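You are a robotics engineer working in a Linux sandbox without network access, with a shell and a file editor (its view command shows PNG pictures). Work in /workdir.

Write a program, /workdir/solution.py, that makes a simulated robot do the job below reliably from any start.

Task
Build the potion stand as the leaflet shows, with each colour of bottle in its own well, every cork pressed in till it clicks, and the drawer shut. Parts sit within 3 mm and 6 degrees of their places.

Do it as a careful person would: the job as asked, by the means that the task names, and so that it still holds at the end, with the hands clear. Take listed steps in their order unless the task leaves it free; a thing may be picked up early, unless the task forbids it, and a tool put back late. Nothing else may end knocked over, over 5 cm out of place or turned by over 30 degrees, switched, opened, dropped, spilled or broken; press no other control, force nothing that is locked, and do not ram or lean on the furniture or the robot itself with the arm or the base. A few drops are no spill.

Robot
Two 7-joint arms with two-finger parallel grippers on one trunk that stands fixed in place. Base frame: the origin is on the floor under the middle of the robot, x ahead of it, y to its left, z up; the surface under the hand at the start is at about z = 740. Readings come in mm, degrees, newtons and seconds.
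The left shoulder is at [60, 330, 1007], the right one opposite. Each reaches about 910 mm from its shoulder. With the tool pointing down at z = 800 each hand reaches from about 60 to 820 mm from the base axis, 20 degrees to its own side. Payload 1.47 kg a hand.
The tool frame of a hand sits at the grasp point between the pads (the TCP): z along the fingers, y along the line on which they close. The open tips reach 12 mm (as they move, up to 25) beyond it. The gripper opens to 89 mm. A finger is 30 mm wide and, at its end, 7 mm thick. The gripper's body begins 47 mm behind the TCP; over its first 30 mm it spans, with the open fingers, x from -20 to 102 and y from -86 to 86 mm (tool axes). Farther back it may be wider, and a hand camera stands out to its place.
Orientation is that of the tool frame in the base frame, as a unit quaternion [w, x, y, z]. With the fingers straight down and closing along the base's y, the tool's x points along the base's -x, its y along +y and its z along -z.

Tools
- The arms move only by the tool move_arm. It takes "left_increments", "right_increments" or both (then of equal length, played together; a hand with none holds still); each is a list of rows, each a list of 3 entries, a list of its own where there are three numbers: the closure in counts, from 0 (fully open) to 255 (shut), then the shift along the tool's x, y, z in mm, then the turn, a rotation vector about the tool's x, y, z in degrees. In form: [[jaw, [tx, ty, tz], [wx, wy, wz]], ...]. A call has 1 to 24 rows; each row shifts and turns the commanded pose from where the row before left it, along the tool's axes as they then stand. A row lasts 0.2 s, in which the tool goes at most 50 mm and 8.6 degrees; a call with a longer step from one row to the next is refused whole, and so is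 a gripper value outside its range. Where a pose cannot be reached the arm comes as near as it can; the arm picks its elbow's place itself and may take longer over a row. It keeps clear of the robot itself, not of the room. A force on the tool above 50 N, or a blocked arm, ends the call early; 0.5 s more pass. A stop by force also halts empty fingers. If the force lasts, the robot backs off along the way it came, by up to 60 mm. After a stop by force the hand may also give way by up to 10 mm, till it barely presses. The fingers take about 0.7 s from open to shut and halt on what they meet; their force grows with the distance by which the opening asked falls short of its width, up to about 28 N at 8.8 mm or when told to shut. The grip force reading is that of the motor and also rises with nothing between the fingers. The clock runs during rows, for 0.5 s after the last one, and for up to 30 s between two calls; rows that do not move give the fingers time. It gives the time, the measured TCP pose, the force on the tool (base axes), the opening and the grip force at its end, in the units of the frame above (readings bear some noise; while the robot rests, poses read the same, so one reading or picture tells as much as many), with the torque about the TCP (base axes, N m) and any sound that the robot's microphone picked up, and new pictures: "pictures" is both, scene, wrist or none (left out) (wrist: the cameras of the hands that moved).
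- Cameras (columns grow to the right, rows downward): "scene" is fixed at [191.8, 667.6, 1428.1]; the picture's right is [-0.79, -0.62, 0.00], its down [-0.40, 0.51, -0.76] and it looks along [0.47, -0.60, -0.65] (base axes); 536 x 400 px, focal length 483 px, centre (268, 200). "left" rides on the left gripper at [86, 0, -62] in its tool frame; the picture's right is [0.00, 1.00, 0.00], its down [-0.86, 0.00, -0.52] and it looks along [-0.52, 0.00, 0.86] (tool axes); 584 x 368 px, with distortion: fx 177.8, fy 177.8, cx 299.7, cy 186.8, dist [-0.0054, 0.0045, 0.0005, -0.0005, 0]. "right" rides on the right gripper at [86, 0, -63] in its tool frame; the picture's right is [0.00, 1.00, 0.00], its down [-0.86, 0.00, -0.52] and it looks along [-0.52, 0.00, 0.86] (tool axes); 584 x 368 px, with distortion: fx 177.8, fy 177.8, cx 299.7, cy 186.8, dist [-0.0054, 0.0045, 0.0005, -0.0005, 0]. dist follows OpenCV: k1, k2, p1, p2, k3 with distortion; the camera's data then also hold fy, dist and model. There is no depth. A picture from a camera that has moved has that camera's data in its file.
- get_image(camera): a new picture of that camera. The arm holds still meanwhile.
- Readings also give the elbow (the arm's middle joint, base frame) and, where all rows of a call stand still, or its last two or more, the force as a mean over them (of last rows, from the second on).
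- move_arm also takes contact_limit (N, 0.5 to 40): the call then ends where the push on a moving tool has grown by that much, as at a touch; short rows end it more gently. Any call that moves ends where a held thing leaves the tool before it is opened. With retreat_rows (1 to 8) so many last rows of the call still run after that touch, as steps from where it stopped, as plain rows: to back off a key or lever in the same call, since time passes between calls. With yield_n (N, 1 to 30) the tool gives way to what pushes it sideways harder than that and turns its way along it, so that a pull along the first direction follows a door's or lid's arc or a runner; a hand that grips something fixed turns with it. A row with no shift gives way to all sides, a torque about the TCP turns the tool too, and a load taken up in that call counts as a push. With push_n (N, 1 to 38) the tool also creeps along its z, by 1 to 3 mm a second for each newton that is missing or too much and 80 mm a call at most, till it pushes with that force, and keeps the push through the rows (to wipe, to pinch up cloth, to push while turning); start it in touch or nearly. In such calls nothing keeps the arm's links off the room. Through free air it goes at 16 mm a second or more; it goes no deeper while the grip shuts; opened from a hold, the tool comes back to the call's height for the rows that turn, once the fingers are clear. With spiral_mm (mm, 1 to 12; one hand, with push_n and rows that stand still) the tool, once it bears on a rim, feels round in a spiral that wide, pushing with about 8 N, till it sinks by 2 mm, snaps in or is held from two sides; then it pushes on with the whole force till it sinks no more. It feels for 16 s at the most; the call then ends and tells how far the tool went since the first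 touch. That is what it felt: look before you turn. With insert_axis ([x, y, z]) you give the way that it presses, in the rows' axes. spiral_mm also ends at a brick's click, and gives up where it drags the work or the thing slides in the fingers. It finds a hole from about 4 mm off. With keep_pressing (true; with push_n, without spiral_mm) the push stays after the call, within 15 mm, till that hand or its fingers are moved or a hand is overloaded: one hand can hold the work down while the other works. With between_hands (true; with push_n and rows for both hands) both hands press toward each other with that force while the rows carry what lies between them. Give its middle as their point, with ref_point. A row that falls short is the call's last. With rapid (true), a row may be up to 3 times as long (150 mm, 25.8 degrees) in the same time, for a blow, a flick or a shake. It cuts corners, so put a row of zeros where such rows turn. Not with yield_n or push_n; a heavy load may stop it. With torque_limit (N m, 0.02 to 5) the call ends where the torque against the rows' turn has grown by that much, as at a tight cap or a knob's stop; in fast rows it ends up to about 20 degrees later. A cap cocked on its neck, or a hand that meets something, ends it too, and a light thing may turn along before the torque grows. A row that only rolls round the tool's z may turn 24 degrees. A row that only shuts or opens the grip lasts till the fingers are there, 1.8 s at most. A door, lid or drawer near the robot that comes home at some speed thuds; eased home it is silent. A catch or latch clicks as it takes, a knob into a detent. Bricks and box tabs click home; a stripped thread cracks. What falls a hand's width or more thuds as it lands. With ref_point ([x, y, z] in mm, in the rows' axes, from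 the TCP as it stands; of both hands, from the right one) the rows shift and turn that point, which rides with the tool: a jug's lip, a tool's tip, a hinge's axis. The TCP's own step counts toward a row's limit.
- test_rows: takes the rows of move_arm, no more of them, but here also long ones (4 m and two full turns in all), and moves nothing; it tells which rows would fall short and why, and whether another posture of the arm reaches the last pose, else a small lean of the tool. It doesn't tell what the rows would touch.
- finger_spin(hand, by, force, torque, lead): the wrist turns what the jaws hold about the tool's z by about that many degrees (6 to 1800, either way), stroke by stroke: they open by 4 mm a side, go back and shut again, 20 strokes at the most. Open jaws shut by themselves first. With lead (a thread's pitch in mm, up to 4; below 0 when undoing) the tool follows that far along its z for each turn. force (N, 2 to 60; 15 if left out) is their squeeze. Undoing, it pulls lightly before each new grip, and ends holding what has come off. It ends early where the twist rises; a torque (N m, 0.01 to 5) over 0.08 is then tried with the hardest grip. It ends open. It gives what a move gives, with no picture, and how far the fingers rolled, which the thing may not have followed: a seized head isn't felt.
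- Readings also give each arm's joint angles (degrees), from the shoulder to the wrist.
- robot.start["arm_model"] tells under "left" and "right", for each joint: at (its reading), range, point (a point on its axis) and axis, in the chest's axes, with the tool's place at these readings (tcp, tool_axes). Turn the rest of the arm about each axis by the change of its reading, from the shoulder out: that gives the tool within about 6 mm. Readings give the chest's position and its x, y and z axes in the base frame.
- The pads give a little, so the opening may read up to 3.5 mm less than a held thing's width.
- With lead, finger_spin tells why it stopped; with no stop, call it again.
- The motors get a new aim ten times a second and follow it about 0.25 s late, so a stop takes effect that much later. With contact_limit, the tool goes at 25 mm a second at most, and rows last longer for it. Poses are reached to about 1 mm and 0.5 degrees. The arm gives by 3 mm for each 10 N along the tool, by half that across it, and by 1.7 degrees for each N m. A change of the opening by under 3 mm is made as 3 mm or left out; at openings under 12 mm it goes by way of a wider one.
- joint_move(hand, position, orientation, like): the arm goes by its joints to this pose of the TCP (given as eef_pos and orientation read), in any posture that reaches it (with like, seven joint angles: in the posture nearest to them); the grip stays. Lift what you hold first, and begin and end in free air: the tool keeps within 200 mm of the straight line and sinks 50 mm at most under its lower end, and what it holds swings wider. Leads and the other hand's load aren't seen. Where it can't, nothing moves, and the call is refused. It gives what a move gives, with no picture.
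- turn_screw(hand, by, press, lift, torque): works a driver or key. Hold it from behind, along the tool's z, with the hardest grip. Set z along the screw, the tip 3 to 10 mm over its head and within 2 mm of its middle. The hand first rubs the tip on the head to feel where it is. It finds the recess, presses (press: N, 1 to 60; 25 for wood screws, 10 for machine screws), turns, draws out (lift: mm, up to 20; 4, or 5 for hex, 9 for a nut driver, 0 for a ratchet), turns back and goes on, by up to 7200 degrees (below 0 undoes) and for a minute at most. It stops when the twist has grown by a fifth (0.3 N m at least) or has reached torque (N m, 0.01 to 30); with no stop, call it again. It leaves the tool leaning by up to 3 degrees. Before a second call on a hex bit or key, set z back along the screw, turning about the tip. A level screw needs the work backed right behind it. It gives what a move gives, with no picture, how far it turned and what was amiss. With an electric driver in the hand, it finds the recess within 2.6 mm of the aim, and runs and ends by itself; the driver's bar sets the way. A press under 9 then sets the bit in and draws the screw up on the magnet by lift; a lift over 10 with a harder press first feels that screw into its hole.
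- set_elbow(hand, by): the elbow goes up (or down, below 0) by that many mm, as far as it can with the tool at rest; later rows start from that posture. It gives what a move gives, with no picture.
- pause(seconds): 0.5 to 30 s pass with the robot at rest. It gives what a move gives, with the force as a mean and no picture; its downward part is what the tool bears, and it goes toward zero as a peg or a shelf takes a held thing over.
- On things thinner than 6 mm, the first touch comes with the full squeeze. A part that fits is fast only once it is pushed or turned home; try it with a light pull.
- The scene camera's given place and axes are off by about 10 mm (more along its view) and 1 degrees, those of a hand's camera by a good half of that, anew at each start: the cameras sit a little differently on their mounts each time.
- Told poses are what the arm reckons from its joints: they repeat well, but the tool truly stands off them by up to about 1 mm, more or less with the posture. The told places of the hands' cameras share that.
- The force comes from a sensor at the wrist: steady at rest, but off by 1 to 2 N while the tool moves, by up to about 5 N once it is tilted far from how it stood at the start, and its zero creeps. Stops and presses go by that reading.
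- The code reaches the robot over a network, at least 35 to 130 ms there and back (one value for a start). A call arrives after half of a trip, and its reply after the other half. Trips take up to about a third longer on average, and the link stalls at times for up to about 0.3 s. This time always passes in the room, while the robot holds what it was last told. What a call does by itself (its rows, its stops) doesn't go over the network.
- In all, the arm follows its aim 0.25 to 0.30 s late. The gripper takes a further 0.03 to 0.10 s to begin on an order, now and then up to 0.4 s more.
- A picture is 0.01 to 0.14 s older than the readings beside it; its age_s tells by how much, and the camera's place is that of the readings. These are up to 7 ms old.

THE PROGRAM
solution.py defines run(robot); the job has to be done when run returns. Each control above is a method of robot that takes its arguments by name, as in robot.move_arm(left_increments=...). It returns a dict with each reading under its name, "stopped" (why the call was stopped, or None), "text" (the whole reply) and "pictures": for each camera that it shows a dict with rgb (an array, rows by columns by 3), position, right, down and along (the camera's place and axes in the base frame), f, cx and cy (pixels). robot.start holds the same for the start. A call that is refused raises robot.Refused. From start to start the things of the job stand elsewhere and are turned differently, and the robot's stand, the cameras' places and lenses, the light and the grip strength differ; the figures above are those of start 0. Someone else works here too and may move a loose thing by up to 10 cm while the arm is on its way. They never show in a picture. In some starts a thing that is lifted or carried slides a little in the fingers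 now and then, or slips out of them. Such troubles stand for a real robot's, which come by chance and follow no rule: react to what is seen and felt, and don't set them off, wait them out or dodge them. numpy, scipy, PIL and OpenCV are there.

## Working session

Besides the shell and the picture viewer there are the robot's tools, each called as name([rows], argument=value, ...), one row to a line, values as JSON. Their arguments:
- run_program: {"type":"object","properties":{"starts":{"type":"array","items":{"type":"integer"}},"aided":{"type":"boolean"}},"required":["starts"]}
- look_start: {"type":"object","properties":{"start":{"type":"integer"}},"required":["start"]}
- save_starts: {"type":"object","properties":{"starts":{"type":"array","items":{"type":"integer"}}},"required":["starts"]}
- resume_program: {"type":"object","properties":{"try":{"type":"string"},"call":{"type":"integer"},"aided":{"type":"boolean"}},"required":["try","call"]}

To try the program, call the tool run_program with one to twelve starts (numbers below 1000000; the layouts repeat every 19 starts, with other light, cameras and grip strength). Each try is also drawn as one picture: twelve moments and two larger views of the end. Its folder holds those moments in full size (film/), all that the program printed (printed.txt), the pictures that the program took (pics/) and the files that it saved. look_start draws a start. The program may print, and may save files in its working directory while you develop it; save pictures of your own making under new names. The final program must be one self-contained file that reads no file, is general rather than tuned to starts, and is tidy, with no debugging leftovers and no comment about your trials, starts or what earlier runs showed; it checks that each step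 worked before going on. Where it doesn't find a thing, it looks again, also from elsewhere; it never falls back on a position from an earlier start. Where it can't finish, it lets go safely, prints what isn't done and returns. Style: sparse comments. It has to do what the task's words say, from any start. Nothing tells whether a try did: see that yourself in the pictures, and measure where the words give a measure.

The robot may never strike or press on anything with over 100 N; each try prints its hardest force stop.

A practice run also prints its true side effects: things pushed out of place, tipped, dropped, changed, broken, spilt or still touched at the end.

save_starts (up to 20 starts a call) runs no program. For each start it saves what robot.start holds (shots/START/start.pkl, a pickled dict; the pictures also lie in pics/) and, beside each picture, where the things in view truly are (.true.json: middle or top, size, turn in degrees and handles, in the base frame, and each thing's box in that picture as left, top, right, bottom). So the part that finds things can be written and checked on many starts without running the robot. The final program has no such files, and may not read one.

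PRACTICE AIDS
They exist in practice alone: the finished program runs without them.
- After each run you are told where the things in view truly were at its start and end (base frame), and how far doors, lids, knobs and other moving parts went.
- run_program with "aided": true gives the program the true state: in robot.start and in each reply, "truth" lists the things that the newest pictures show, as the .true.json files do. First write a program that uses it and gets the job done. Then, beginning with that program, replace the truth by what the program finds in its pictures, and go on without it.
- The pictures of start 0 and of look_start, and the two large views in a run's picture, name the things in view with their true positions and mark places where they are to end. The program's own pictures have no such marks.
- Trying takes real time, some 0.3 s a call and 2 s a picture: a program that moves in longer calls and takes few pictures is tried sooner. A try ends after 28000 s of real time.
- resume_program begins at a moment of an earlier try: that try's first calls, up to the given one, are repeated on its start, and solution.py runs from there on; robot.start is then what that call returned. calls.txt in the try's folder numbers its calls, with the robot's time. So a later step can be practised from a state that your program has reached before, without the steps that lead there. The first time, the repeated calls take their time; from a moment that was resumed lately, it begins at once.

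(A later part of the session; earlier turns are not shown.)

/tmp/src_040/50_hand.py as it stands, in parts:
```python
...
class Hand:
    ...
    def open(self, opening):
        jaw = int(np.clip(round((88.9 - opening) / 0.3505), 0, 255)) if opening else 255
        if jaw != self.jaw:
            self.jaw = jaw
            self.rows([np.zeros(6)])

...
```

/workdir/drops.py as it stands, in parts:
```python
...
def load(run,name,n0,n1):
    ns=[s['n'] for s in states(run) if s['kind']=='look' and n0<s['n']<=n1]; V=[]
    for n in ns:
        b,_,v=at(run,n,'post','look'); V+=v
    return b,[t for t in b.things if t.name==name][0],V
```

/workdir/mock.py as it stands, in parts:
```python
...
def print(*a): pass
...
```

run_program(starts=[110,111,112,113,114,115,116,117])

```text
start 110: the program ran to its end; ended at 1256 s after 931 calls; force stops 0; side effects: none; picture: runs/041_start110/film.png
truly, at the start (base frame, mm): potion stand base middle [561.0, 39.0, 757.0], turned -90.0 degrees; stepped side middle [591.0, 174.0, 830.0], turned 0.0 degrees; stepped side middle [590.0, -96.0, 830.0], turned 0.0 degrees; three-well shelf middle [415.0, -221.0, 760.0], turned -90.0 degrees; two-well shelf middle [490.0, -221.0, 760.0], turned -90.0 degrees; potions sign middle [640.0, -216.0, 766.0], turned -90.0 degrees; herb drawer middle [567.0, -267.0, 762.0], turned -91.0 degrees; potion bottle middle [507.0, 357.0, 769.0], turned 61.0 degrees; potion bottle middle [654.0, 229.0, 769.0], turned 71.0 degrees; potion bottle middle [496.0, 189.0, 769.0], turned 172.0 degrees; potion bottle middle [410.0, 417.0, 763.0], turned -80.0 degrees; potion bottle middle [516.0, 292.0, 769.0], turned -15.0 degrees; cork middle [335.0, 197.0, 747.0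], turned 93.0 degrees; cork middle [477.0, 417.0, 747.0], turned -21.0 degrees; cork middle [317.0, 80.0, 747.0], turned -135.0 degrees; cork middle [365.0, 304.0, 753.0], turned 70.0 degrees
truly, at the end (base frame, mm): potion stand base middle [562.0, 38.0, 757.0], turned -90.0 degrees; stepped side middle [563.0, 100.0, 836.0], turned 0.0 degrees; stepped side middle [563.0, -24.0, 836.0], turned 0.0 degrees; three-well shelf middle [535.0, 38.0, 799.0], turned -90.0 degrees; two-well shelf middle [577.0, 38.0, 839.0], turned -90.0 degrees; potions sign middle [605.0, 38.0, 917.0], turned -90.0 degrees; herb drawer middle [528.0, 38.0, 776.0], turned -90.0 degrees; potion bottle middle [536.0, 73.0, 821.0], turned 100.0 degrees; potion bottle middle [535.0, 38.0, 821.0], turned 70.0 degrees; potion bottle middle [535.0, 1.0, 821.0], turned -45.0 degrees; potion bottle middle [577.0, 58.0, 861.0], turned 76.0 degrees; potion bottle middle [578.0, 18.0, 861.0], turned 83.0 degrees; cork middle [578.0, 18.0, 887.0], turned -162.0 degrees; cork middle [536.0, 73.0, 847.0], turned 99.0 degrees; cork middle [577.0, 58.0, 887.0], turned -162.0 degrees; cork middle [535.0, 1.0, 847.0], turned 175.0 degrees
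the cork of the blue bottle isn't where it was
The potion stand is built.

start 111: the program ran to its end; ended at 1327 s after 936 calls; force stops 0; side effects: none; picture: runs/041_start111/film.png
truly, at the start (base frame, mm): potion stand base middle [537.0, -118.0, 757.0], turned -91.0 degrees; stepped side middle [569.0, 17.0, 830.0], turned -1.0 degrees; stepped side middle [565.0, -253.0, 830.0], turned -1.0 degrees; three-well shelf middle [389.0, -376.0, 760.0], turned -91.0 degrees; two-well shelf middle [464.0, -377.0, 760.0], turned -91.0 degrees; potions sign middle [614.0, -374.0, 766.0], turned -91.0 degrees; herb drawer middle [546.0, -418.0, 762.0], turned 104.0 degrees; potion bottle middle [455.0, 49.0, 769.0], turned -14.0 degrees; potion bottle middle [309.0, 95.0, 751.0], turned 90.0 degrees; potion bottle middle [490.0, 230.0, 769.0], turned -69.0 degrees; potion bottle middle [398.0, 280.0, 751.0], turned 4.0 degrees; potion bottle middle [603.0, 150.0, 769.0], turned 175.0 degrees; cork middle [498.0, 134.0, 753.0], turned 109.0 degrees; cork middle [348.0, 118.0, 753.0], turned 59.0 degrees; cork middle [426.0, 211.0, 753.0], turned 35.0 degrees; cork middle [439.0, 11.0, 753.0], turned 88.0 degrees
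truly, at the end (base frame, mm): potion stand base middle [539.0, -118.0, 757.0], turned -91.0 degrees; stepped side middle [540.0, -56.0, 836.0], turned -1.0 degrees; stepped side middle [539.0, -180.0, 836.0], turned -1.0 degrees; three-well shelf middle [512.0, -117.0, 799.0], turned -91.0 degrees; two-well shelf middle [554.0, -118.0, 839.0], turned -91.0 degrees; potions sign middle [582.0, -119.0, 917.0], turned -91.0 degrees; herb drawer middle [505.0, -118.0, 776.0], turned -91.0 degrees; potion bottle middle [513.0, -81.0, 821.0], turned -36.0 degrees; potion bottle middle [513.0, -117.0, 821.0], turned -107.0 degrees; potion bottle middle [512.0, -153.0, 821.0], turned 69.0 degrees; potion bottle middle [554.0, -98.0, 861.0], turned -162.0 degrees; potion bottle middle [554.0, -138.0, 861.0], turned 168.0 degrees; cork middle [513.0, -117.0, 847.0], turned 164.0 degrees; cork middle [554.0, -98.0, 887.0], turned 163.0 degrees; cork middle [554.0, -138.0, 887.0], turned 23.0 degrees; cork middle [512.0, -153.0, 847.0], turned 159.0 degrees
the left side slipped out of the right hand
The potion stand is built.

start 112: the program ran to its end; ended at 1230 s after 863 calls; force stops 0; side effects: none; picture: runs/041_start112/film.png
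truly, at the start (base frame, mm): potion stand base middle [588.0, 52.0, 757.0], turned -90.0 degrees; stepped side middle [619.0, 187.0, 830.0], turned 0.0 degrees; stepped side middle [617.0, -83.0, 830.0], turned 0.0 degrees; three-well shelf middle [441.0, -207.0, 760.0], turned -90.0 degrees; two-well shelf middle [516.0, -207.0, 760.0], turned -90.0 degrees; potions sign middle [666.0, -203.0, 766.0], turned -90.0 degrees; herb drawer middle [591.0, -203.0, 762.0], turned -90.0 degrees; potion bottle middle [533.0, 206.0, 769.0], turned 103.0 degrees; potion bottle middle [555.0, 384.0, 769.0], turned 32.0 degrees; potion bottle middle [708.0, 300.0, 769.0], turned 32.0 degrees; potion bottle middle [360.0, 396.0, 751.0], turned 99.0 degrees; potion bottle middle [350.0, 263.0, 751.0], turned 90.0 degrees; cork middle [498.0, 163.0, 753.0], turned 100.0 degrees; cork middle [668.0, 280.0, 753.0], turned 78.0 degrees; cork middle [654.0, 340.0, 753.0], turned -135.0 degrees; cork middle [404.0, 168.0, 753.0], turned -148.0 degrees
truly, at the end (base frame, mm): potion stand base middle [590.0, 52.0, 757.0], turned -90.0 degrees; stepped side middle [591.0, 113.0, 836.0], turned 0.0 degrees; stepped side middle [590.0, -11.0, 836.0], turned 0.0 degrees; three-well shelf middle [563.0, 51.0, 799.0], turned -90.0 degrees; two-well shelf middle [605.0, 51.0, 839.0], turned -90.0 degrees; potions sign middle [633.0, 51.0, 917.0], turned -90.0 degrees; herb drawer middle [556.0, 51.0, 776.0], turned -90.0 degrees; potion bottle middle [563.0, 87.0, 821.0], turned -177.0 degrees; potion bottle middle [563.0, 51.0, 821.0], turned -52.0 degrees; potion bottle middle [563.0, 15.0, 821.0], turned 111.0 degrees; potion bottle middle [605.0, 72.0, 861.0], turned -158.0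 degrees; potion bottle middle [604.0, 32.0, 861.0], turned -158.0 degrees; cork middle [563.0, 15.0, 847.0], turned 179.0 degrees; cork middle [563.0, 51.0, 847.0], turned -145.0 degrees; cork middle [563.0, 87.0, 847.0], turned 86.0 degrees; cork middle [605.0, 72.0, 887.0], turned -149.0 degrees
the right hand didn't get to its place (out of reach)
The potion stand is built.

start 113: the program ran to its end; ended at 1181 s after 868 calls; force stops 0; side effects: none; picture: runs/041_start113/film.png
truly, at the start (base frame, mm): potion stand base middle [509.0, -87.0, 757.0], turned -88.0 degrees; stepped side middle [534.0, 49.0, 830.0], turned 2.0 degrees; stepped side middle [545.0, -220.0, 830.0], turned 2.0 degrees; three-well shelf middle [375.0, -352.0, 760.0], turned -88.0 degrees; two-well shelf middle [450.0, -349.0, 760.0], turned -88.0 degrees; potions sign middle [599.0, -338.0, 766.0], turned -88.0 degrees; herb drawer middle [529.0, -402.0, 762.0], turned -87.0 degrees; potion bottle middle [519.0, 233.0, 769.0], turned 72.0 degrees; potion bottle middle [337.0, 115.0, 769.0], turned 161.0 degrees; potion bottle middle [323.0, 244.0, 769.0], turned -64.0 degrees; potion bottle middle [410.0, 67.0, 769.0], turned -168.0 degrees; potion bottle middle [458.0, 188.0, 769.0], turned -126.0 degrees; cork middle [382.0, 162.0, 753.0], turned 84.0 degrees; cork middle [547.0, 110.0, 753.0], turned 110.0 degrees; cork middle [315.0, 174.0, 753.0], turned 1.0 degrees; cork middle [509.0, 195.0, 753.0], turned 46.0 degrees
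truly, at the end (base frame, mm): potion stand base middle [511.0, -86.0, 757.0], turned -88.0 degrees; stepped side middle [509.0, -24.0, 836.0], turned 2.0 degrees; stepped side middle [514.0, -148.0, 836.0], turned 2.0 degrees; three-well shelf middle [484.0, -87.0, 799.0], turned -88.0 degrees; two-well shelf middle [525.0, -85.0, 839.0], turned -88.0 degrees; potions sign middle [553.0, -84.0, 917.0], turned -88.0 degrees; herb drawer middle [477.0, -87.0, 776.0], turned -88.0 degrees; potion bottle middle [483.0, -51.0, 821.0], turned 152.0 degrees; potion bottle middle [484.0, -87.0, 821.0], turned 143.0 degrees; potion bottle middle [485.0, -122.0, 821.0], turned -123.0 degrees; potion bottle middle [524.0, -65.0, 861.0], turned 99.0 degrees; potion bottle middle [526.0, -105.0, 861.0], turned 156.0 degrees; cork middle [485.0, -122.0, 847.0], turned -43.0 degrees; cork middle [484.0, -87.0, 847.0], turned -167.0 degrees; cork middle [483.0, -51.0, 847.0], turned 131.0 degrees; cork middle [524.0, -65.0, 887.0], turned 132.0 degrees
the cork of the pink bottle lies otherwise than was thought
the cork of the blue bottle isn't where it was
The potion stand is built.

start 114: the program ran to its end; ended at 1324 s after 954 calls; force stops 0; side effects: none; picture: runs/041_start114/film.png
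truly, at the start (base frame, mm): potion stand base middle [675.0, 23.0, 757.0], turned -87.0 degrees; stepped side middle [698.0, 159.0, 830.0], turned 3.0 degrees; stepped side middle [711.0, -110.0, 830.0], turned 3.0 degrees; three-well shelf middle [542.0, -244.0, 760.0], turned -87.0 degrees; two-well shelf middle [617.0, -240.0, 760.0], turned -87.0 degrees; potions sign middle [767.0, -228.0, 766.0], turned -87.0 degrees; herb drawer middle [520.0, -57.0, 762.0], turned 59.0 degrees; potion bottle middle [580.0, 221.0, 769.0], turned 6.0 degrees; potion bottle middle [767.0, 275.0, 769.0], turned -134.0 degrees; potion bottle middle [639.0, 241.0, 769.0], turned -83.0 degrees; potion bottle middle [428.0, 313.0, 751.0], turned 98.0 degrees; potion bottle middle [500.0, 190.0, 769.0], turned 74.0 degrees; cork middle [738.0, 208.0, 753.0], turned 105.0 degrees; cork middle [611.0, 398.0, 747.0], turned 108.0 degrees; cork middle [700.0, 394.0, 748.0], turned 38.0 degrees; cork middle [467.0, 356.0, 753.0], turned -101.0 degrees
truly, at the end (base frame, mm): potion stand base middle [677.0, 24.0, 757.0], turned -87.0 degrees; stepped side middle [674.0, 86.0, 836.0], turned 3.0 degrees; stepped side middle [680.0, -38.0, 836.0], turned 3.0 degrees; three-well shelf middle [649.0, 22.0, 799.0], turned -87.0 degrees; two-well shelf middle [691.0, 24.0, 839.0], turned -87.0 degrees; potions sign middle [719.0, 26.0, 917.0], turned -87.0 degrees; herb drawer middle [643.0, 22.0, 776.0], turned -87.0 degrees; potion bottle middle [648.0, 58.0, 821.0], turned 41.0 degrees; potion bottle middle [650.0, 22.0, 821.0], turned -130.0 degrees; potion bottle middle [651.0, -13.0, 821.0], turned 19.0 degrees; potion bottle middle [690.0, 44.0, 861.0], turned -156.0 degrees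; potion bottle middle [693.0, 5.0, 861.0], turned 13.0 degrees; cork middle [651.0, -13.0, 847.0], turned -172.0 degrees; cork middle [648.0, 58.0, 847.0], turned -17.0 degrees; cork middle [650.0, 22.0, 847.0], turned -163.0 degrees; cork middle [690.0, 44.0, 887.0], turned 154.0 degrees
The potion stand is built.

start 115: the program ran to its end; ended at 1208 s after 884 calls; force stops 0; side effects: none; picture: runs/041_start115/film.png
truly, at the start (base frame, mm): potion stand base middle [578.0, -104.0, 757.0], turned -88.0 degrees; stepped side middle [603.0, 32.0, 830.0], turned 2.0 degrees; stepped side middle [612.0, -238.0, 830.0], turned 2.0 degrees; three-well shelf middle [442.0, -369.0, 760.0], turned -88.0 degrees; two-well shelf middle [517.0, -366.0, 760.0], turned -88.0 degrees; potions sign middle [667.0, -356.0, 766.0], turned -88.0 degrees; herb drawer middle [592.0, -358.0, 762.0], turned -88.0 degrees; potion bottle middle [643.0, 208.0, 769.0], turned 179.0 degrees; potion bottle middle [538.0, 78.0, 769.0], turned -100.0 degrees; potion bottle middle [375.0, 215.0, 769.0], turned 54.0 degrees; potion bottle middle [550.0, 239.0, 769.0], turned 75.0 degrees; potion bottle middle [389.0, 54.0, 769.0], turned -112.0 degrees; cork middle [448.0, 163.0, 753.0], turned 129.0 degrees; cork middle [479.0, 3.0, 753.0], turned -4.0 degrees; cork middle [354.0, 263.0, 747.0], turned -66.0 degrees; cork middle [501.0, 136.0, 753.0], turned 77.0 degrees
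truly, at the end (base frame, mm): potion stand base middle [581.0, -103.0, 757.0], turned -88.0 degrees; stepped side middle [579.0, -41.0, 836.0], turned 2.0 degrees; stepped side middle [584.0, -165.0, 836.0], turned 2.0 degrees; three-well shelf middle [553.0, -104.0, 799.0], turned -88.0 degrees; two-well shelf middle [596.0, -103.0, 839.0], turned -88.0 degrees; potions sign middle [624.0, -101.0, 917.0], turned -88.0 degrees; herb drawer middle [547.0, -105.0, 776.0], turned -88.0 degrees; potion bottle middle [552.0, -67.0, 821.0], turned -158.0 degrees; potion bottle middle [554.0, -104.0, 821.0], turned -178.0 degrees; potion bottle middle [555.0, -140.0, 821.0], turned 0.0 degrees; potion bottle middle [595.0, -83.0, 861.0], turned 21.0 degrees; potion bottle middle [597.0, -123.0, 861.0], turned 132.0 degrees; cork middle [552.0, -67.0, 847.0], turned 128.0 degrees; cork middle [597.0, -123.0, 887.0], turned 177.0 degrees; cork middle [554.0, -104.0, 847.0], turned -178.0 degrees; cork middle [595.0, -83.0, 887.0], turned 148.0 degrees
the cork of the green bottle lies otherwise than was thought
the cork of the blue bottle has shifted too far in the fingers
The potion stand is built.

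start 116: the program ran to its end; ended at 1957 s after 1334 calls; force stops 1, the hardest at 50 N; side effects: none; picture: runs/041_start116/film.png
truly, at the start (base frame, mm): potion stand base middle [480.0, -121.0, 757.0], turned -89.0 degrees; stepped side middle [506.0, 15.0, 830.0], turned 1.0 degrees; stepped side middle [513.0, -255.0, 830.0], turned 1.0 degrees; three-well shelf middle [341.0, -384.0, 760.0], turned -89.0 degrees; two-well shelf middle [416.0, -382.0, 760.0], turned -89.0 degrees; potions sign middle [566.0, -374.0, 766.0], turned -89.0 degrees; herb drawer middle [491.0, -375.0, 762.0], turned -89.0 degrees; potion bottle middle [397.0, 12.0, 769.0], turned 151.0 degrees; potion bottle middle [283.0, 161.0, 769.0], turned -64.0 degrees; potion bottle middle [247.0, 22.0, 751.0], turned -91.0 degrees; potion bottle middle [312.0, 267.0, 763.0], turned 169.0 degrees; potion bottle middle [284.0, 220.0, 769.0], turned -146.0 degrees; cork middle [413.0, 223.0, 753.0], turned -11.0 degrees; cork middle [501.0, 169.0, 753.0], turned 61.0 degrees; cork middle [366.0, 117.0, 753.0], turned -151.0 degrees; cork middle [589.0, 141.0, 753.0], turned 46.0 degrees
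truly, at the end (base frame, mm): potion stand base middle [484.0, -119.0, 757.0], turned -89.0 degrees; stepped side middle [483.0, -57.0, 836.0], turned 1.0 degrees; stepped side middle [485.0, -181.0, 836.0], turned 1.0 degrees; three-well shelf middle [457.0, -119.0, 799.0], turned -89.0 degrees; two-well shelf middle [499.0, -119.0, 839.0], turned -89.0 degrees; potions sign middle [526.0, -119.0, 917.0], turned -89.0 degrees; herb drawer middle [450.0, -120.0, 776.0], turned -89.0 degrees; potion bottle middle [456.0, -83.0, 821.0], turned 147.0 degrees; potion bottle middle [457.0, -119.0, 821.0], turned 151.0 degrees; potion bottle middle [458.0, -155.0, 821.0], turned 69.0 degrees; potion bottle middle [498.0, -100.0, 861.0], turned 124.0 degrees; potion bottle middle [499.0, -139.0, 861.0], turned 138.0 degrees; cork middle [458.0, -155.0, 847.0], turned 175.0 degrees; cork middle [495.0, -100.0, 890.0], turned -141.0 degrees; cork middle [499.0, -139.0, 887.0], turned 175.0 degrees; cork middle [457.0, -119.0, 847.0], turned -165.0 degrees
the cork of the yellow bottle doesn't sit right
the cork of the yellow bottle isn't where it was
the cork of the pink bottle isn't to be found
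the left hand didn't get to its place (out of reach)
the left hand didn't get to its place (out of reach)
the left hand didn't get to its place (out of reach)
the left hand didn't get to its place (out of reach)
Not in place: cork of the yellow bottle

start 117: the program ran to its end; ended at 1205 s after 879 calls; force stops 0; side effects: none; picture: runs/041_start117/film.png
truly, at the start (base frame, mm): potion stand base middle [508.0, 25.0, 757.0], turned -94.0 degrees; stepped side middle [548.0, 157.0, 830.0], turned -4.0 degrees; stepped side middle [527.0, -112.0, 830.0], turned -4.0 degrees; three-well shelf middle [343.0, -223.0, 760.0], turned -94.0 degrees; two-well shelf middle [418.0, -229.0, 760.0], turned -94.0 degrees; potions sign middle [567.0, -235.0, 766.0], turned -94.0 degrees; herb drawer middle [493.0, -229.0, 762.0], turned -94.0 degrees; potion bottle middle [469.0, 424.0, 751.0], turned -7.0 degrees; potion bottle middle [454.0, 281.0, 769.0], turned 134.0 degrees; potion bottle middle [597.0, 217.0, 769.0], turned -163.0 degrees; potion bottle middle [388.0, 378.0, 769.0], turned 135.0 degrees; potion bottle middle [477.0, 216.0, 769.0], turned -43.0 degrees; cork middle [424.0, 191.0, 753.0], turned -2.0 degrees; cork middle [338.0, 297.0, 753.0], turned 16.0 degrees; cork middle [378.0, 317.0, 753.0], turned 90.0 degrees; cork middle [595.0, 355.0, 753.0], turned -42.0 degrees
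truly, at the end (base frame, mm): potion stand base middle [509.0, 25.0, 757.0], turned -95.0 degrees; stepped side middle [514.0, 87.0, 836.0], turned -5.0 degrees; stepped side middle [504.0, -37.0, 836.0], turned -5.0 degrees; three-well shelf middle [482.0, 27.0, 799.0], turned -95.0 degrees; two-well shelf middle [523.0, 24.0, 839.0], turned -95.0 degrees; potions sign middle [552.0, 21.0, 917.0], turned -95.0 degrees; herb drawer middle [475.0, 28.0, 776.0], turned -95.0 degrees; potion bottle middle [485.0, 63.0, 821.0], turned -157.0 degrees; potion bottle middle [482.0, 27.0, 821.0], turned -65.0 degrees; potion bottle middle [479.0, -9.0, 821.0], turned -42.0 degrees; potion bottle middle [525.0, 44.0, 861.0], turned -52.0 degrees; potion bottle middle [522.0, 3.0, 861.0], turned 74.0 degrees; cork middle [482.0, 27.0, 847.0], turned 140.0 degrees; cork middle [485.0, 63.0, 847.0], turned 164.0 degrees; cork middle [479.0, -9.0, 847.0], turned 177.0 degrees; cork middle [525.0, 44.0, 887.0], turned 180.0 degrees
the cork of the blue bottle lies otherwise than was thought
The potion stand is built.
```

```bash
cd /workdir; python - <<'E'
L=[l.split() for l in open('/workdir/runs/041_start116/calls.txt') if l[0].isdigit()]
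print(''.join({'move_arm':'m','joint_move':'J','get_image':'.','pause':'p'}.get(l[3],'?')+('\n%s '%l[0] if int(l[0])%100==0 else '') for l in L[499:]))
E
ls runs/041_start116/pics | grep png | sed 's/.png//' | sort -n | awk -F_ '$1>560 && $1<800' | tr '\n' ' '
```

```text
J
500 Jm..mm..m..mmmmmmm..mm..mJJJJp..mmJJJJJm.mmmmJJpmJJJmmmmmJJJp.JJJJJJp.mJJJpJJm.mmmmmJJJJmmJJJJm..mm.
600 .m..mmm..mm..mmJJpmJJJJm.mmmmmJJJJJmJJp..JJJJJJp..mm..m..mmm..mmmmJJpJJmmmmmmmmmmmmmmmmm..mmmmmmmmmm
700 mmmmmm..mmmmmmmmmmmmmmmmmm..mmmmmmmmmmmmmmmmmmmm..mJJJJJp..mJJJp..mJJm.mJJpmJJm.mJJJJJJp.JJJJJJm.mJJ
800 JJJm.mJm.JJm.JJpJJJp.mJJJJJJm.m.mJJm.JJJJJJp.m.JJpmJJJJJJm.m.JJJJJJm.mJJJJJm.mJm.JJpJJJJJJp.m.JJJJJJ
900 p.JJJJJJp.JJJJJJp.mJJJJJm.JJJJJJm.JpJJJJp.JJJp.JJJp.JJJJJJp.mJJJJJm.JJpJJJJJJp.Jm.JJJJJm.JJp.JJp.mJJ
1000 JJJm.mJJJJm.mmmmJJpmJJmmJJJJJp..mm..mm..mm..mJJpmmJmJJp..mm..m..mm..mJJpmmJJmmmmmJJp.JJp.mJm.mmmmmJJ
1100 JmJJJp..mm..mmm..mmmmJJJpmJJJJJJmmmmmmmmmmmmmJJJJm.mmmmmJJpmJJJJJmJJJJJJm..mm..mmm..mmmmJJJpmJJJJJJJ
1200 mmmmmmmmmmmmmmJJpJJJm.mmmmmJJJJmJJp..mm..m..mmm..mmmmJJJpJJJJmmmmmmmmmmmmJJJm.mmmmmJJpJJJJJmJJJJp..m
1300 m..mmm..mmmmJJJpmJmmmmmmmmmmmmmJJp
561_right 569_left 570_right 573_left 574_right 581_left 582_right 592_right 614_right 622_right 631_left 649_left 650_right 653_left 654_right 656_left 657_right 661_left 662_right 665_left 666_right 679_left 694_left 695_right 703_left 704_right 707_left 709_right 711_left 712_right 716_left 717_right 744_left 745_right 763_left 764_right 783_left 784_right 
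```

```bash
cd /workdir; cat > t88.py <<'E'
import glob,json,sys,numpy as np,cv2
d='runs/'+sys.argv[1]; p=np.array(eval(sys.argv[2]),float); ims=[]
for nm in sys.argv[3:]:
    j=glob.glob(f'{d}/pics/{nm}_*.json')[0]; c=json.load(open(j)); im=cv2.imread(j.replace('.json','.png'))
    Q=(p-c['position'])@np.array([c['right'],c['down'],c['along']]).T
    u,v=Q[:2]/Q[2]*c['f']+(c['cx'],c['cy']); r=max(18,36/Q[2]*c['f'])
    t=cv2.warpAffine(im,np.array([[r/140,0,u-r],[0,r/140,v-r]]),(280,280),flags=cv2.WARP_INVERSE_MAP|cv2.INTER_CUBIC)
    cv2.putText(t,j.split('/')[-1][:-5]+' '+str(np.round(np.array(c['position'])-p).astype(int).tolist()),(3,16),0,.5,(0,0,255),2); ims.append(t)
while len(ims)%5: ims.append(ims[0]*0)
cv2.imwrite('v/m.png',np.vstack([np.hstack(ims[i:i+5]) for i in range(0,len(ims),5)]))
E
python t88.py 041_start116 "(498,-100,888)" 649 650 661 662 665 666 694 695 703 704 707 709 711 712 716 717 744 745 783 784
```

```text
(no output)
```

View /workdir/v/m.png

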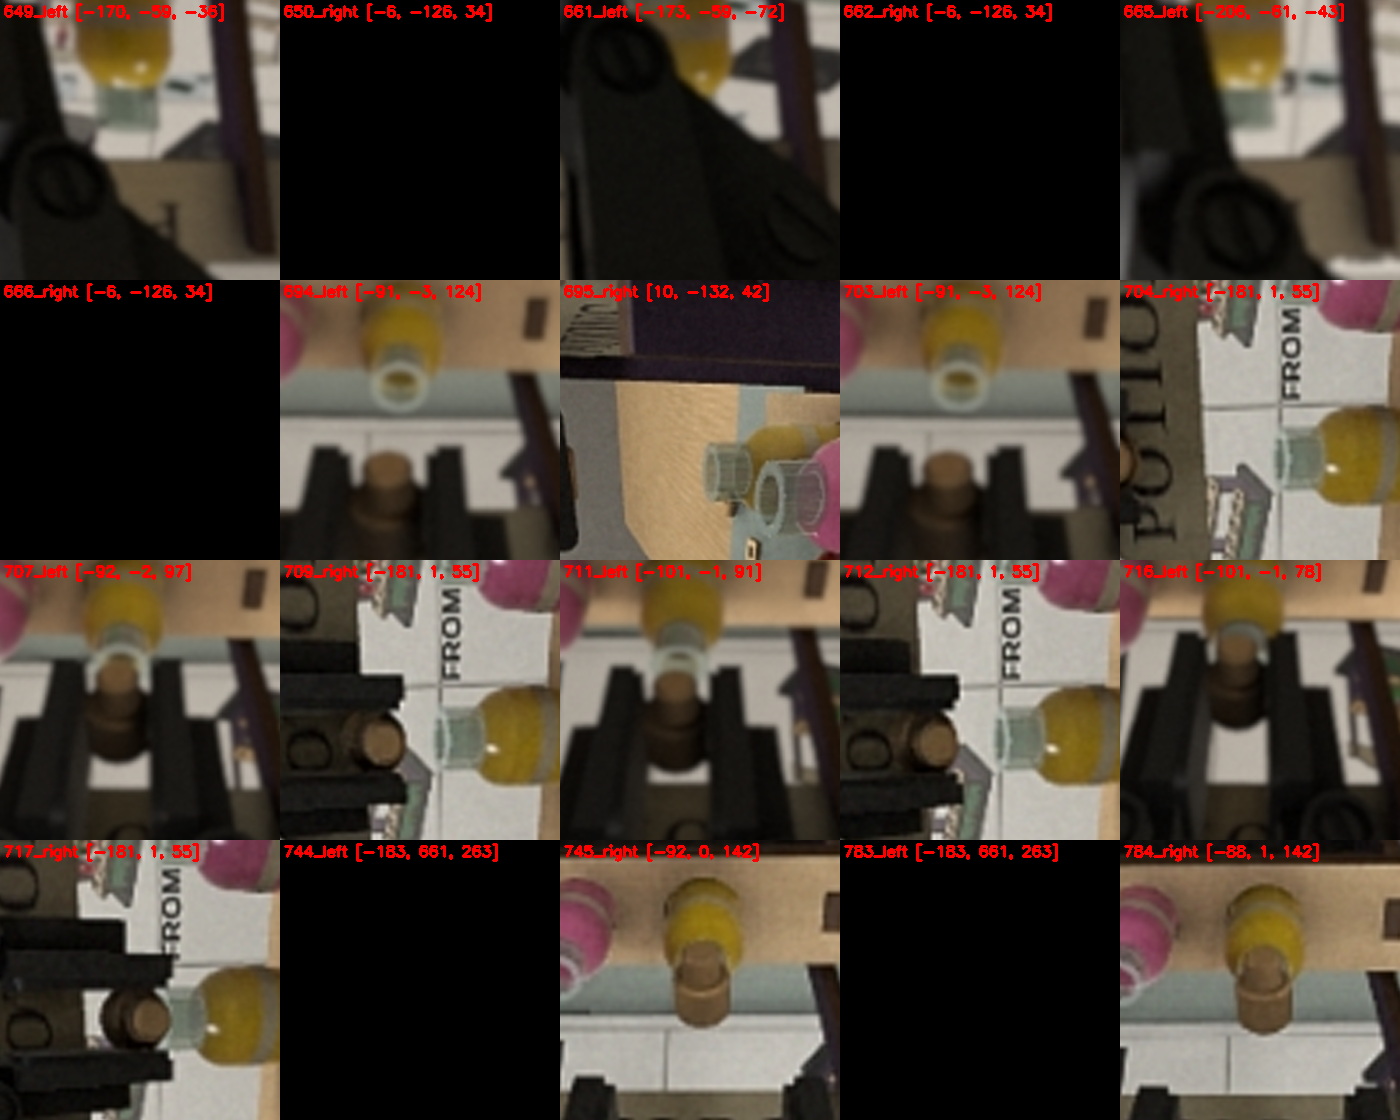

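```bash
cd /workdir; python t88.py 041_start116 "(501,169,753)" 679 >/dev/null; cp v/m.png v/a.png; python m2.py 041_start116 2 1 679 694; python - <<'E'
import cv2,numpy as np
a=cv2.imread('/workdir/v/a.png')[:,:280]; m=cv2.imread('/workdir/v/m.png')
cv2.imwrite('/workdir/v/m.png',np.hstack([cv2.resize(a,(368,368)),m]))
E
grep -h -B7 "shifted too far" runs/0[23]*/trace.txt | grep -c TROUBLE; grep -l "shifted too far" runs/0[23]*/trace.txt; for r in 037_start88 039_start96; do grep -B14 "shifted too far" runs/$r/trace.txt | grep -v roam | tail -9| cut -c1-160; done; grep -n "CORK" src/75_plan.py src/40_kit.py; sed -n '/^def make_cork/,/return/p' src/40_kit.py
```

```text
11
runs/025_start1/trace.txt
runs/025_start15/trace.txt
runs/026_start37/trace.txt
runs/027_start19/trace.txt
runs/030_start48/trace.txt
runs/030_start50/trace.txt
runs/032_start65/trace.txt
runs/032_start67/trace.txt
runs/032_start69/trace.txt
runs/037_start88/trace.txt
runs/039_start96/trace.txt
[753 1051s] press [ 1.5 -1.4 -2.1] [-2.   0.6 17.6] 1
[757 1056s] pick cork of the blue bottle l tilt0 az163 cam0.0 room1.8 +16
[762 1061s] confirm 0.68 46 [-0.8  0.2 -0.  -0.  -0.1  0. ]
[765 1065s] closed 14.4 14.6 [ 0.2  0.1  0.3 -0.  -0.1 -0.1] [ 0.9 -0.4 -0.3]
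[766 1067s] insert l tilt90 az2 cam-1.0 room3.6 +9
[771 1075s] watch 2.8 [  -0.9   38.9   -0.    98.1   60.3   69.4 -133.6]
[776 1081s]   part [58 54 55 51 36 40 38]
[776 1081s] measure 0.64 1849 0.58 56 [ 0.9 -0.6  0.8  0.1  0.1  0.1] [-0.6 -0.4  1.   0.1  3.5 -0.1]
[776 1081s] TROUBLE the cork of the blue bottle has shifted too far in the fingers False
[720 1055s] TROUBLE the cork of the green bottle lies otherwise than was thought False
[720 1055s] pick cork of the green bottle l tilt0 az-174 cam0.0 room2.1 +16
[727 1064s] confirm 0.65 47 [ 0.3  1.   0.1  0.  -0.1 -0.9]
[730 1069s] closed 14.4 14.6 [ 0.5  0.   0.8 -0.   0.3 -0.2] [ 0.   0.6 -0.3]
[731 1071s] insert l tilt90 az2 cam-1.0 room3.6 +9
[736 1079s] watch 3.02 [ -8.4  29.2  -0.   95.5  40.1  95.2 -49.7]
[741 1086s]   part [50 51 50 48 39 35 39]
[741 1086s] measure 0.71 1402 0.5 72 [ 1.2 -0.4  0.7  0.   0.2  0.2] [ 1.  -0.1  1.5  0.   4.9  0.3]
[741 1086s] TROUBLE the cork of the green bottle has shifted too far in the fingers False
src/75_plan.py:68:    CORK: [g for pitch, cost in ((0, 0), (20, 0), (35, 0.4), (45, 0), (60, 0.3)) for g in cork_grips(pitch, cost)]
src/75_plan.py:75:ASKEW = {CORK: [g for heading, hold in product(range(0, 360, 20), ((0, 8, 5.6), (25, 10.9, 4.1), (45, 11.2, 3.9)))
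src/75_plan.py:76:                for g in askew(CORK, heading, *hold)],
src/75_plan.py:85:    CORK: [g for a in (0, 12, 24, 36) for g in
src/40_kit.py:105:DRAWER, BOTTLE, CORK = make_drawer(), make_bottle(), make_cork()
src/40_kit.py:107:ROUND, SHELVES = (BOTTLE, CORK), (LOWER_SHELF, UPPER_SHELF)
def make_cork():
    s = Shape(drum(7.0, (0, 12.6)), drum(4.4, (-8.2, 1)))
    s.lathe([(0, -8.2), (3.5, -8.2), (4.6, -6.7), (4.6, 0), (7.3, 0), (7.3, 12.5), (0, 12.5)])
    return s
```

View /workdir/v/m.png

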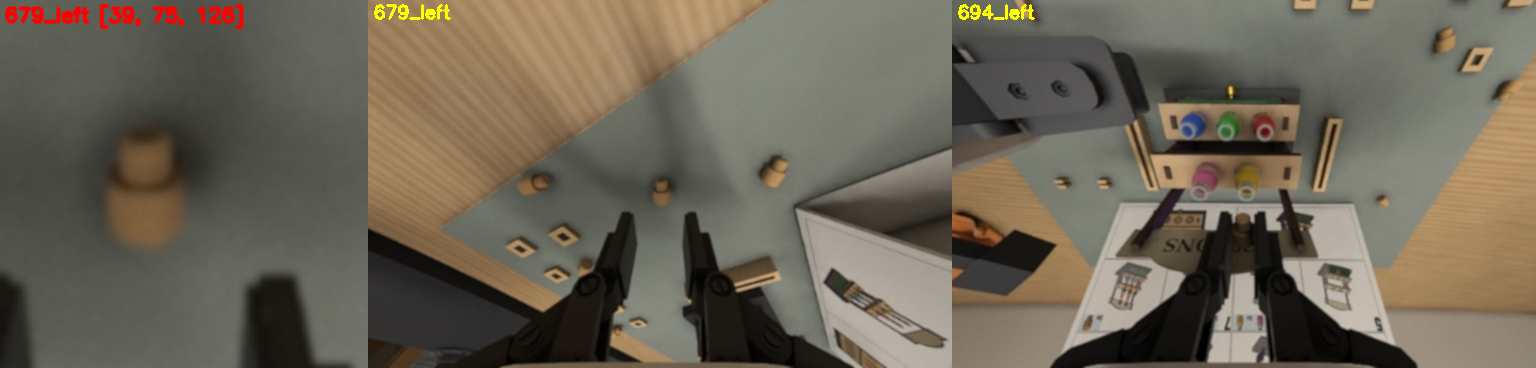

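```bash
cd /workdir; sed -n '/^def resting/,$p' src/70_find.py | head -150; cat src/72_hunt.py
```

```text
def resting(thing):
    """The ways in which a thing can lie on a level top: frames with their origin under its middle."""
    poses = []
    for R in RESTS[thing.shape]:
        P = corners(placed(thing.shape.boxes, R))
        middle = (P.min(0) + P.max(0)) / 2
        poses.append(shift(-middle[0], -middle[1], -P[:, 2].min()) @ R)
    return poses


class Search:
    """Finds loose things in a set of views: first by colour, seen from above, then by their edges."""

    STEP = 2.5

    def __init__(self, world, views, centre, half):
        self.world, self.views, self.fits = world, views, {}
        n = int(half / self.STEP)
        self.grid = patch(span(centre[0], n * self.STEP), span(centre[1], n * self.STEP), self.STEP - 1e-6)
        self.grid = self.grid.reshape(2 * n + 1, -1, 3)

    @cached_property
    def maps(self):
        """Each view laid onto a plane just over the mat, with the weight that its cells have."""
        P = self.grid.reshape(-1, 3) + (self.world.board.pose[2, 3] + 4.5) * UP
        out = []
        for view in self.views:
            weight = np.clip((460 - np.linalg.norm(P - view.pose[:3, 3], axis=1)) / 250, 0, 1) ** 2
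            near = np.nonzero(weight)[0]
            weight[near] *= view.shows(P[near], grown(self.world.solids(), 1.5))
            uv = np.float32(view.project(P)).reshape(*self.grid.shape[:2], 2)
            top = cv2.remap(view.image, uv, None, cv2.INTER_LINEAR, borderMode=cv2.BORDER_REPLICATE)
            out.append((top, np.float32(weight).reshape(top.shape[:2]), view.white))
        return out

    def spots(self, thing):
        """The likeliest places of a thing on the bench, by its colour."""
        size = np.sort(np.ptp(corners(thing.shape.boxes), axis=0))[1] / self.STEP
        heat = total = 0.0
        for top, weight, white in self.maps:
            like = likeness(top, white, thing.tint)
            if thing.shape is CORK:
                plain = cv2.medianBlur(np.uint8(np.clip(top, 0, 255)), 15)
                odd = np.linalg.norm(np.log((top + 6) / (plain + 6.0)), axis=2)
                like = like * np.clip(odd / 0.4 - 0.15, 0, 1)
            heat = heat + np.sqrt(cv2.GaussianBlur(np.float32(like * (weight > 0)), (0, 0), size / 3)) * weight
            total = total + weight
        heat = np.float32(heat / (total + 0.1))
        if thing.shape is CORK:
            heat -= 0.7 * np.maximum(*[cv2.morphologyEx(heat, cv2.MORPH_OPEN, np.ones(k)) for k in ((1, 19), (19, 1))])
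        peaks = np.argwhere((heat == cv2.dilate(heat, np.ones((int(size) | 1,) * 2))) & (heat > 0.2))
        spots = [(heat[i, j], self.grid[i, j] + self.world.height(self.grid[i, j]) * UP) for i, j in peaks]
        others = self.world.solids([thing, *self.world.nudgeable(thing)])
        free = [s for s in spots if point_gaps(s[1][None] + 4.5 * UP, others).min() > 1]
        return sorted(free, key=lambda s: -s[0])[:12]

    def nearest(self, p, others):
        views = [v for v in self.views if v.shows(p[None] + 10 * UP, others, 8)[0]]
        return sorted(views, key=lambda v: np.linalg.norm(v.pose[:3, 3] - p))

    def fit(self, thing, p):
        """The best fit of a bottle or cork that rests near a point."""
        others = grown(self.world.solids([thing]), 1)
        views, size = self.nearest(p, others)[:4], np.ptp(corners(thing.shape.boxes), axis=0).max()
        seeds = [frame(p) @ spin("z", a) @ rest for rest in resting(thing)
                 for a in range(0, 360, 360 if abs(rest[2, 2]) > 0.9 else 20)]
        fits = [Fit(thing.shape, seed, [3, 3, 2, 4, 4, 10], views=views)
                for _, seed in sweep(views, thing.shape, seeds, 2 + size / 3, 1.5 + size / 80, others)[:5]]
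        for fit in fits:
            Problem(views, [fit], others, steady=True).solve()
        return max(fits, key=lambda f: f.support, default=None)

    def on_bench(self, thing, least=0.48):
        """The best fit of a bottle or cork that rests on the bench; places that have misled before count for less."""
        best, most, others = None, 0.1, self.world.solids([thing, *self.world.nudgeable(thing)])
        for heat, p in self.spots(thing):
            if heat > most:
                key = thing.shape, *p
                if key not in self.fits:
                    self.fits[key] = self.fit(thing, p)
                fit = self.fits[key]
                if fit and fit.support > least and fit.seen > 30 and box_gap(fit.boxes(), others) > -3.1:
                    merit = heat * fit.support * 0.75 ** self.world.doubts(fit.pose)
                    if merit > most:
                        best, most = fit, merit
        return best

    def faintly(self, thing):
        """Like on_bench, for a poor picture or little contrast; a close view has the last word."""
        return self.on_bench(thing, 0.36) if thing.shape in ROUND else None

    def anywhere(self, thing):
        places = [] if thing.pose is None else [thing.pose[:3, 3] * (1, 1, 0) + self.world.board.pose[2, 3] * UP]
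        for _, p in self.spots(thing):
            if len(places) < 4 and all(np.linalg.norm(p - other) > 90 for other in places):
                places.append(p)
        for p in places:
            views = self.nearest(p, joined())[:5]
            fit = Hunt(self.world, views, thing).run(p, 120) if len(views) > 1 else None
            if fit:
                return fit
        return None

    def find(self, thing, way=None):
        """Gives a thing its pose if it is there; says whether it was."""
        fit = (way or (Search.on_bench if thing.shape in ROUND else Search.anywhere))(self, thing)
        if fit:
            twins = [fit.pose, fit.pose @ spin("z", 180)][:1 + (thing.shape in (*SHELVES, SIGN))]
            thing.pose, thing.lost = min(twins, key=lambda T: thing.pose is None or gap(T, thing.pose)[1]), False
            for cork in self.world.nudgeable(thing):
                cork.lost = box_gap(cork.boxes(), thing.boxes()) < -2.5
            log("found", thing.name, fit.pose[:3, 3], fit.pose[:3, 2], fit.support)
        return fit is not None


class Hunt:
    """Finds a thing that may lie anyhow, or on other things: random poses climb on its colour and its edges."""

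    def __init__(self, world, views, thing):
        self.world, self.views, self.thing, self.rng = world, views, thing, np.random.default_rng(len(views))
        self.others = world.solids([thing])
        boxes = thing.shape.boxes
        inside = boxes[self.rng.choice(len(boxes), 400, p=boxes[:, 4].prod(1) / boxes[:, 4].prod(1).sum())]
        inside = inside[:, 3] + np.einsum("ni,nij->nj", self.rng.uniform(-1, 1, (400, 3)) * inside[:, 4], inside[:, :3])
        self.middle = inside.mean(0)
        self.body, self.hull = inside[:24] - self.middle, corners(boxes) - self.middle
        pick = self.rng.permutation(len(thing.shape.samples))[:400 if thing.shape in ROUND else 130]
        self.samples = thing.shape.samples[pick] - np.outer((1, 0, 0, 0), self.middle)
        self.creases = thing.shape.styles[pick, 0] == 0
        self.clues = [self.clue(view) for view in views]

    def clue(self, view):
        """In cells of 4 pixels: how deep the view goes, and how much more like the thing it is than expected."""
        v, u = np.mgrid[1.5:view.size[1]:4, 1.5:view.size[0]:4]
        eye, rays = view.pose[:3, 3], view.rays(np.c_[u.ravel(), v.ravel()])
        depth, mat = (first_hit(eye, rays, boxes).reshape(u.shape) for boxes in
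                      (joined(view.blockers, self.others), box(*MAT_SPAN, (-1, 0), self.world.board.pose)))
        like = cv2.resize(np.float32(likeness(view.image, view.white, self.thing.tint)), u.shape[::-1],
                          interpolation=cv2.INTER_AREA)
        return view, depth, like - (mat >= depth) * np.quantile(like[mat >= depth], 0.7)

    def tinted(self, P):
        total = 0.0
        for view, depth, like in self.clues:
            C = carry(inv(view.pose), P)
            cell, shown = self.cells(view, view.pixels(C), C, depth)
            total = total + np.where(shown, like[cell[0] // 4, cell[1] // 4], 0.15)
        return total / len(self.clues)

    @staticmethod
    def cells(view, uv, C, depth):
        u, v = np.moveaxis(np.clip(uv + 0.5, 0, view.size - 1).astype(int), -1, 0)
        inside = (u > 0) & (v > 0) & (u < view.size[0] - 1) & (v < view.size[1] - 1)
        return (v, u), inside & (C[..., 2] > 20) & (C[..., 2] < depth[v // 4, u // 4] + 3)

    def score(self, R, p, count):
        """For the middle at p; count is how many edge samples are used."""
        if len(p) > 1500:
            return np.concatenate([self.score(R[i:i + 1500], p[i:i + 1500], count) for i in range(0, len(p), 1500)])
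        S, match, seen = self.samples[:count], 0.0, 0.15 * count * len(self.views)
        for view, depth, _ in self.clues if count else ():
            T = inv(view.pose)
            axes, origin = (T[:3, :3] @ R).transpose(0, 2, 1), carry(T, p)[:, None]
            C = S[:, 0] @ axes + origin
            uv = view.pixels(C)
            along = view.pixels(C + S[:, 1] @ axes) - uv
            eye = -(axes * origin).sum(2)
            first, second = (eye @ S[:, k].T > (S[:, k] * S[:, 0]).sum(1) for k in (2, 3))
            cell, shown = self.cells(view, uv, C, depth)
            shown &= (first ^ second) | (first & self.creases[:count])
            direction = (np.rint(np.arctan2(along[..., 1], along[..., 0]) * 8 / np.pi).astype(int) + 4) % 8
            match = match + (view.nearness[direction, cell[0], cell[1]] * shown).sum(1, dtype=float)
            seen = seen + shown.sum(1)
        low = (R[:, 2] @ self.hull.T).min(1) + p[:, 2] - self.world.board.pose[2, 3]
        colour = self.tinted(self.body @ R.transpose(0, 2, 1) + p[:, None]).mean(1)
        return match / (seen + 1e-9) + 0.4 * colour + np.minimum(low + 8, 0) / 50 - np.maximum(low - 20, 0) / 800

    def guesses(self, centre, half, n):
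        """Turned as it was last or as it can rest, give or take a tilt, or anyhow; placed where its colour shows."""
        rng, ground = self.rng, self.world.board.pose[2, 3]
        P = np.vstack([patch(span(centre[0], half), span(centre[1], half), 5, ground + z) for z in range(0, 110, 6)])
        weight = np.maximum(self.tinted(P), 0.05) ** 4 * np.exp((ground - P[:, 2]) / 40)
        p = P[rng.choice(len(P), n, p=weight / weight.sum())] + rng.normal(size=(n, 3)) * 4
        rests = rng.choice(RESTS[self.thing.shape] + [np.eye(4)], n)[:, :3, :3]
        R = Rotation.from_rotvec(rng.uniform(0, 2 * np.pi, (n, 1)) * UP).as_matrix() @ rests
        if self.thing.pose is not None:
            R[::5] = self.thing.pose[:3, :3]
        return Rotation.from_rotvec(rng.normal(size=(n, 3)) * rng.choice((0.08, 0.2, 0.7), (n, 1))).as_matrix() @ R, p

    def climb(self, R, p, reach, count):
        """Each pose takes the best of some random steps, turning about some point of the thing."""
        k, size = 24, np.linalg.norm(self.hull, axis=1).max()
        steps = self.rng.normal(size=(len(p), k, 2, 3)) * reach * (self.rng.random((len(p), k, 2, 3)) < 0.5)
        steps[:, 0] = 0
        turns = Rotation.from_rotvec(steps[:, :, 0].reshape(-1, 3) * 1.5 / size).as_matrix()
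        S = R[:, None] @ turns.reshape(-1, k, 3, 3)
        pivots = self.samples[self.rng.integers(0, len(self.samples), (len(p), k)), 0, :, None]
        q = p[:, None] + ((R[:, None] - S) @ pivots + R[:, None] @ steps[:, :, 1, :, None])[..., 0]
        score = self.score(S.reshape(-1, 3, 3), q.reshape(-1, 3), count).reshape(-1, k)
        best = np.arange(len(p)), score.argmax(1)
        return S[best], q[best], score[best]

    def merit(self, fit):
        """How much speaks for a fit; only the colour of the drawer's knob tells its front from its back."""
        boxes, evidence = placed(fit.shape.boxes, fit.pose), (fit.support - 0.45) * fit.seen
        if fit.shape is DRAWER:
            knob = boxes[-1:, 3]
            for view in self.views:
                if view.shows(knob, joined(self.others, boxes[:-4]))[0]:
                    u, v = np.rint(view.project(knob[0])).astype(int)
                    evidence += 60 * (likeness(view.image[v - 1:v + 2, u - 1:u + 2], view.white, BRASS).mean() - 0.25)
        firm = self.world.obstacles([self.thing, self.world.board, *self.world.nudgeable(self.thing)])
        return evidence if box_gap(boxes, firm) > -3.5 else -np.inf

    def fitted(self, pose):
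        fit = Fit(self.thing.shape, pose, [3, 3, 3, 4, 4, 4], frame(carry(pose, self.middle)))
        Problem(self.views, [fit], grown(self.others, 1), steady=True).solve()
        return fit

    def run(self, centre, half):
        R, p = self.guesses(centre, half, 60000)
        for count, keep, crowd in (0, 20000, 1000), (len(self.samples) // 3, 600, 25):
            order = np.argsort(-self.score(R, p, count))
            cells = p[order] // 30 @ (1e4, 1e2, 1)
            best = order[np.sort(np.concatenate([np.nonzero(cells == c)[0][:crowd] for c in np.unique(cells)]))[:keep]]
            R, p = R[best], p[best]
        for keep, reach, share in (240, 6, 3), (100, 4.5, 2), (50, 4, 1), (24, 3, 1), (8, 1.5, 1):
            for _ in range(1200 // len(p) + 1 if len(p) > 100 else 8):
                R, p, score = self.climb(R, p, reach, len(self.samples) // share)
            order = np.argsort(-score)
            R, p = R[order], p[order]
            close = (np.linalg.norm(p - p[:, None], axis=2) < 5) & (np.einsum("aij,bij->ab", R, R) > 2.97)
            best = np.nonzero(~np.tril(close, -1).any(1))[0][:keep]
            R, p = R[best], p[best]
        best = max([self.fitted(frame(b, a) @ frame(-self.middle)) for a, b in zip(R, p)], key=self.merit)
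        centre = frame((0, 0, self.middle[2] + (self.hull[:, 2].min() + self.hull[:, 2].max()) / 2))
        flips = [best.pose @ centre @ spin(axis, 180) @ inv(centre) for axis in "xyz"]
        best = max([best, *map(self.fitted, flips + [best.pose])], key=self.merit)
        log("hunt", best.pose[:3, 3], best.pose[:3, 2], best.support, best.seen, self.merit(best))
        return best if best.support > 0.57 and self.merit(best) > 0.4 * np.ptp(self.hull, axis=0).max() else None
```

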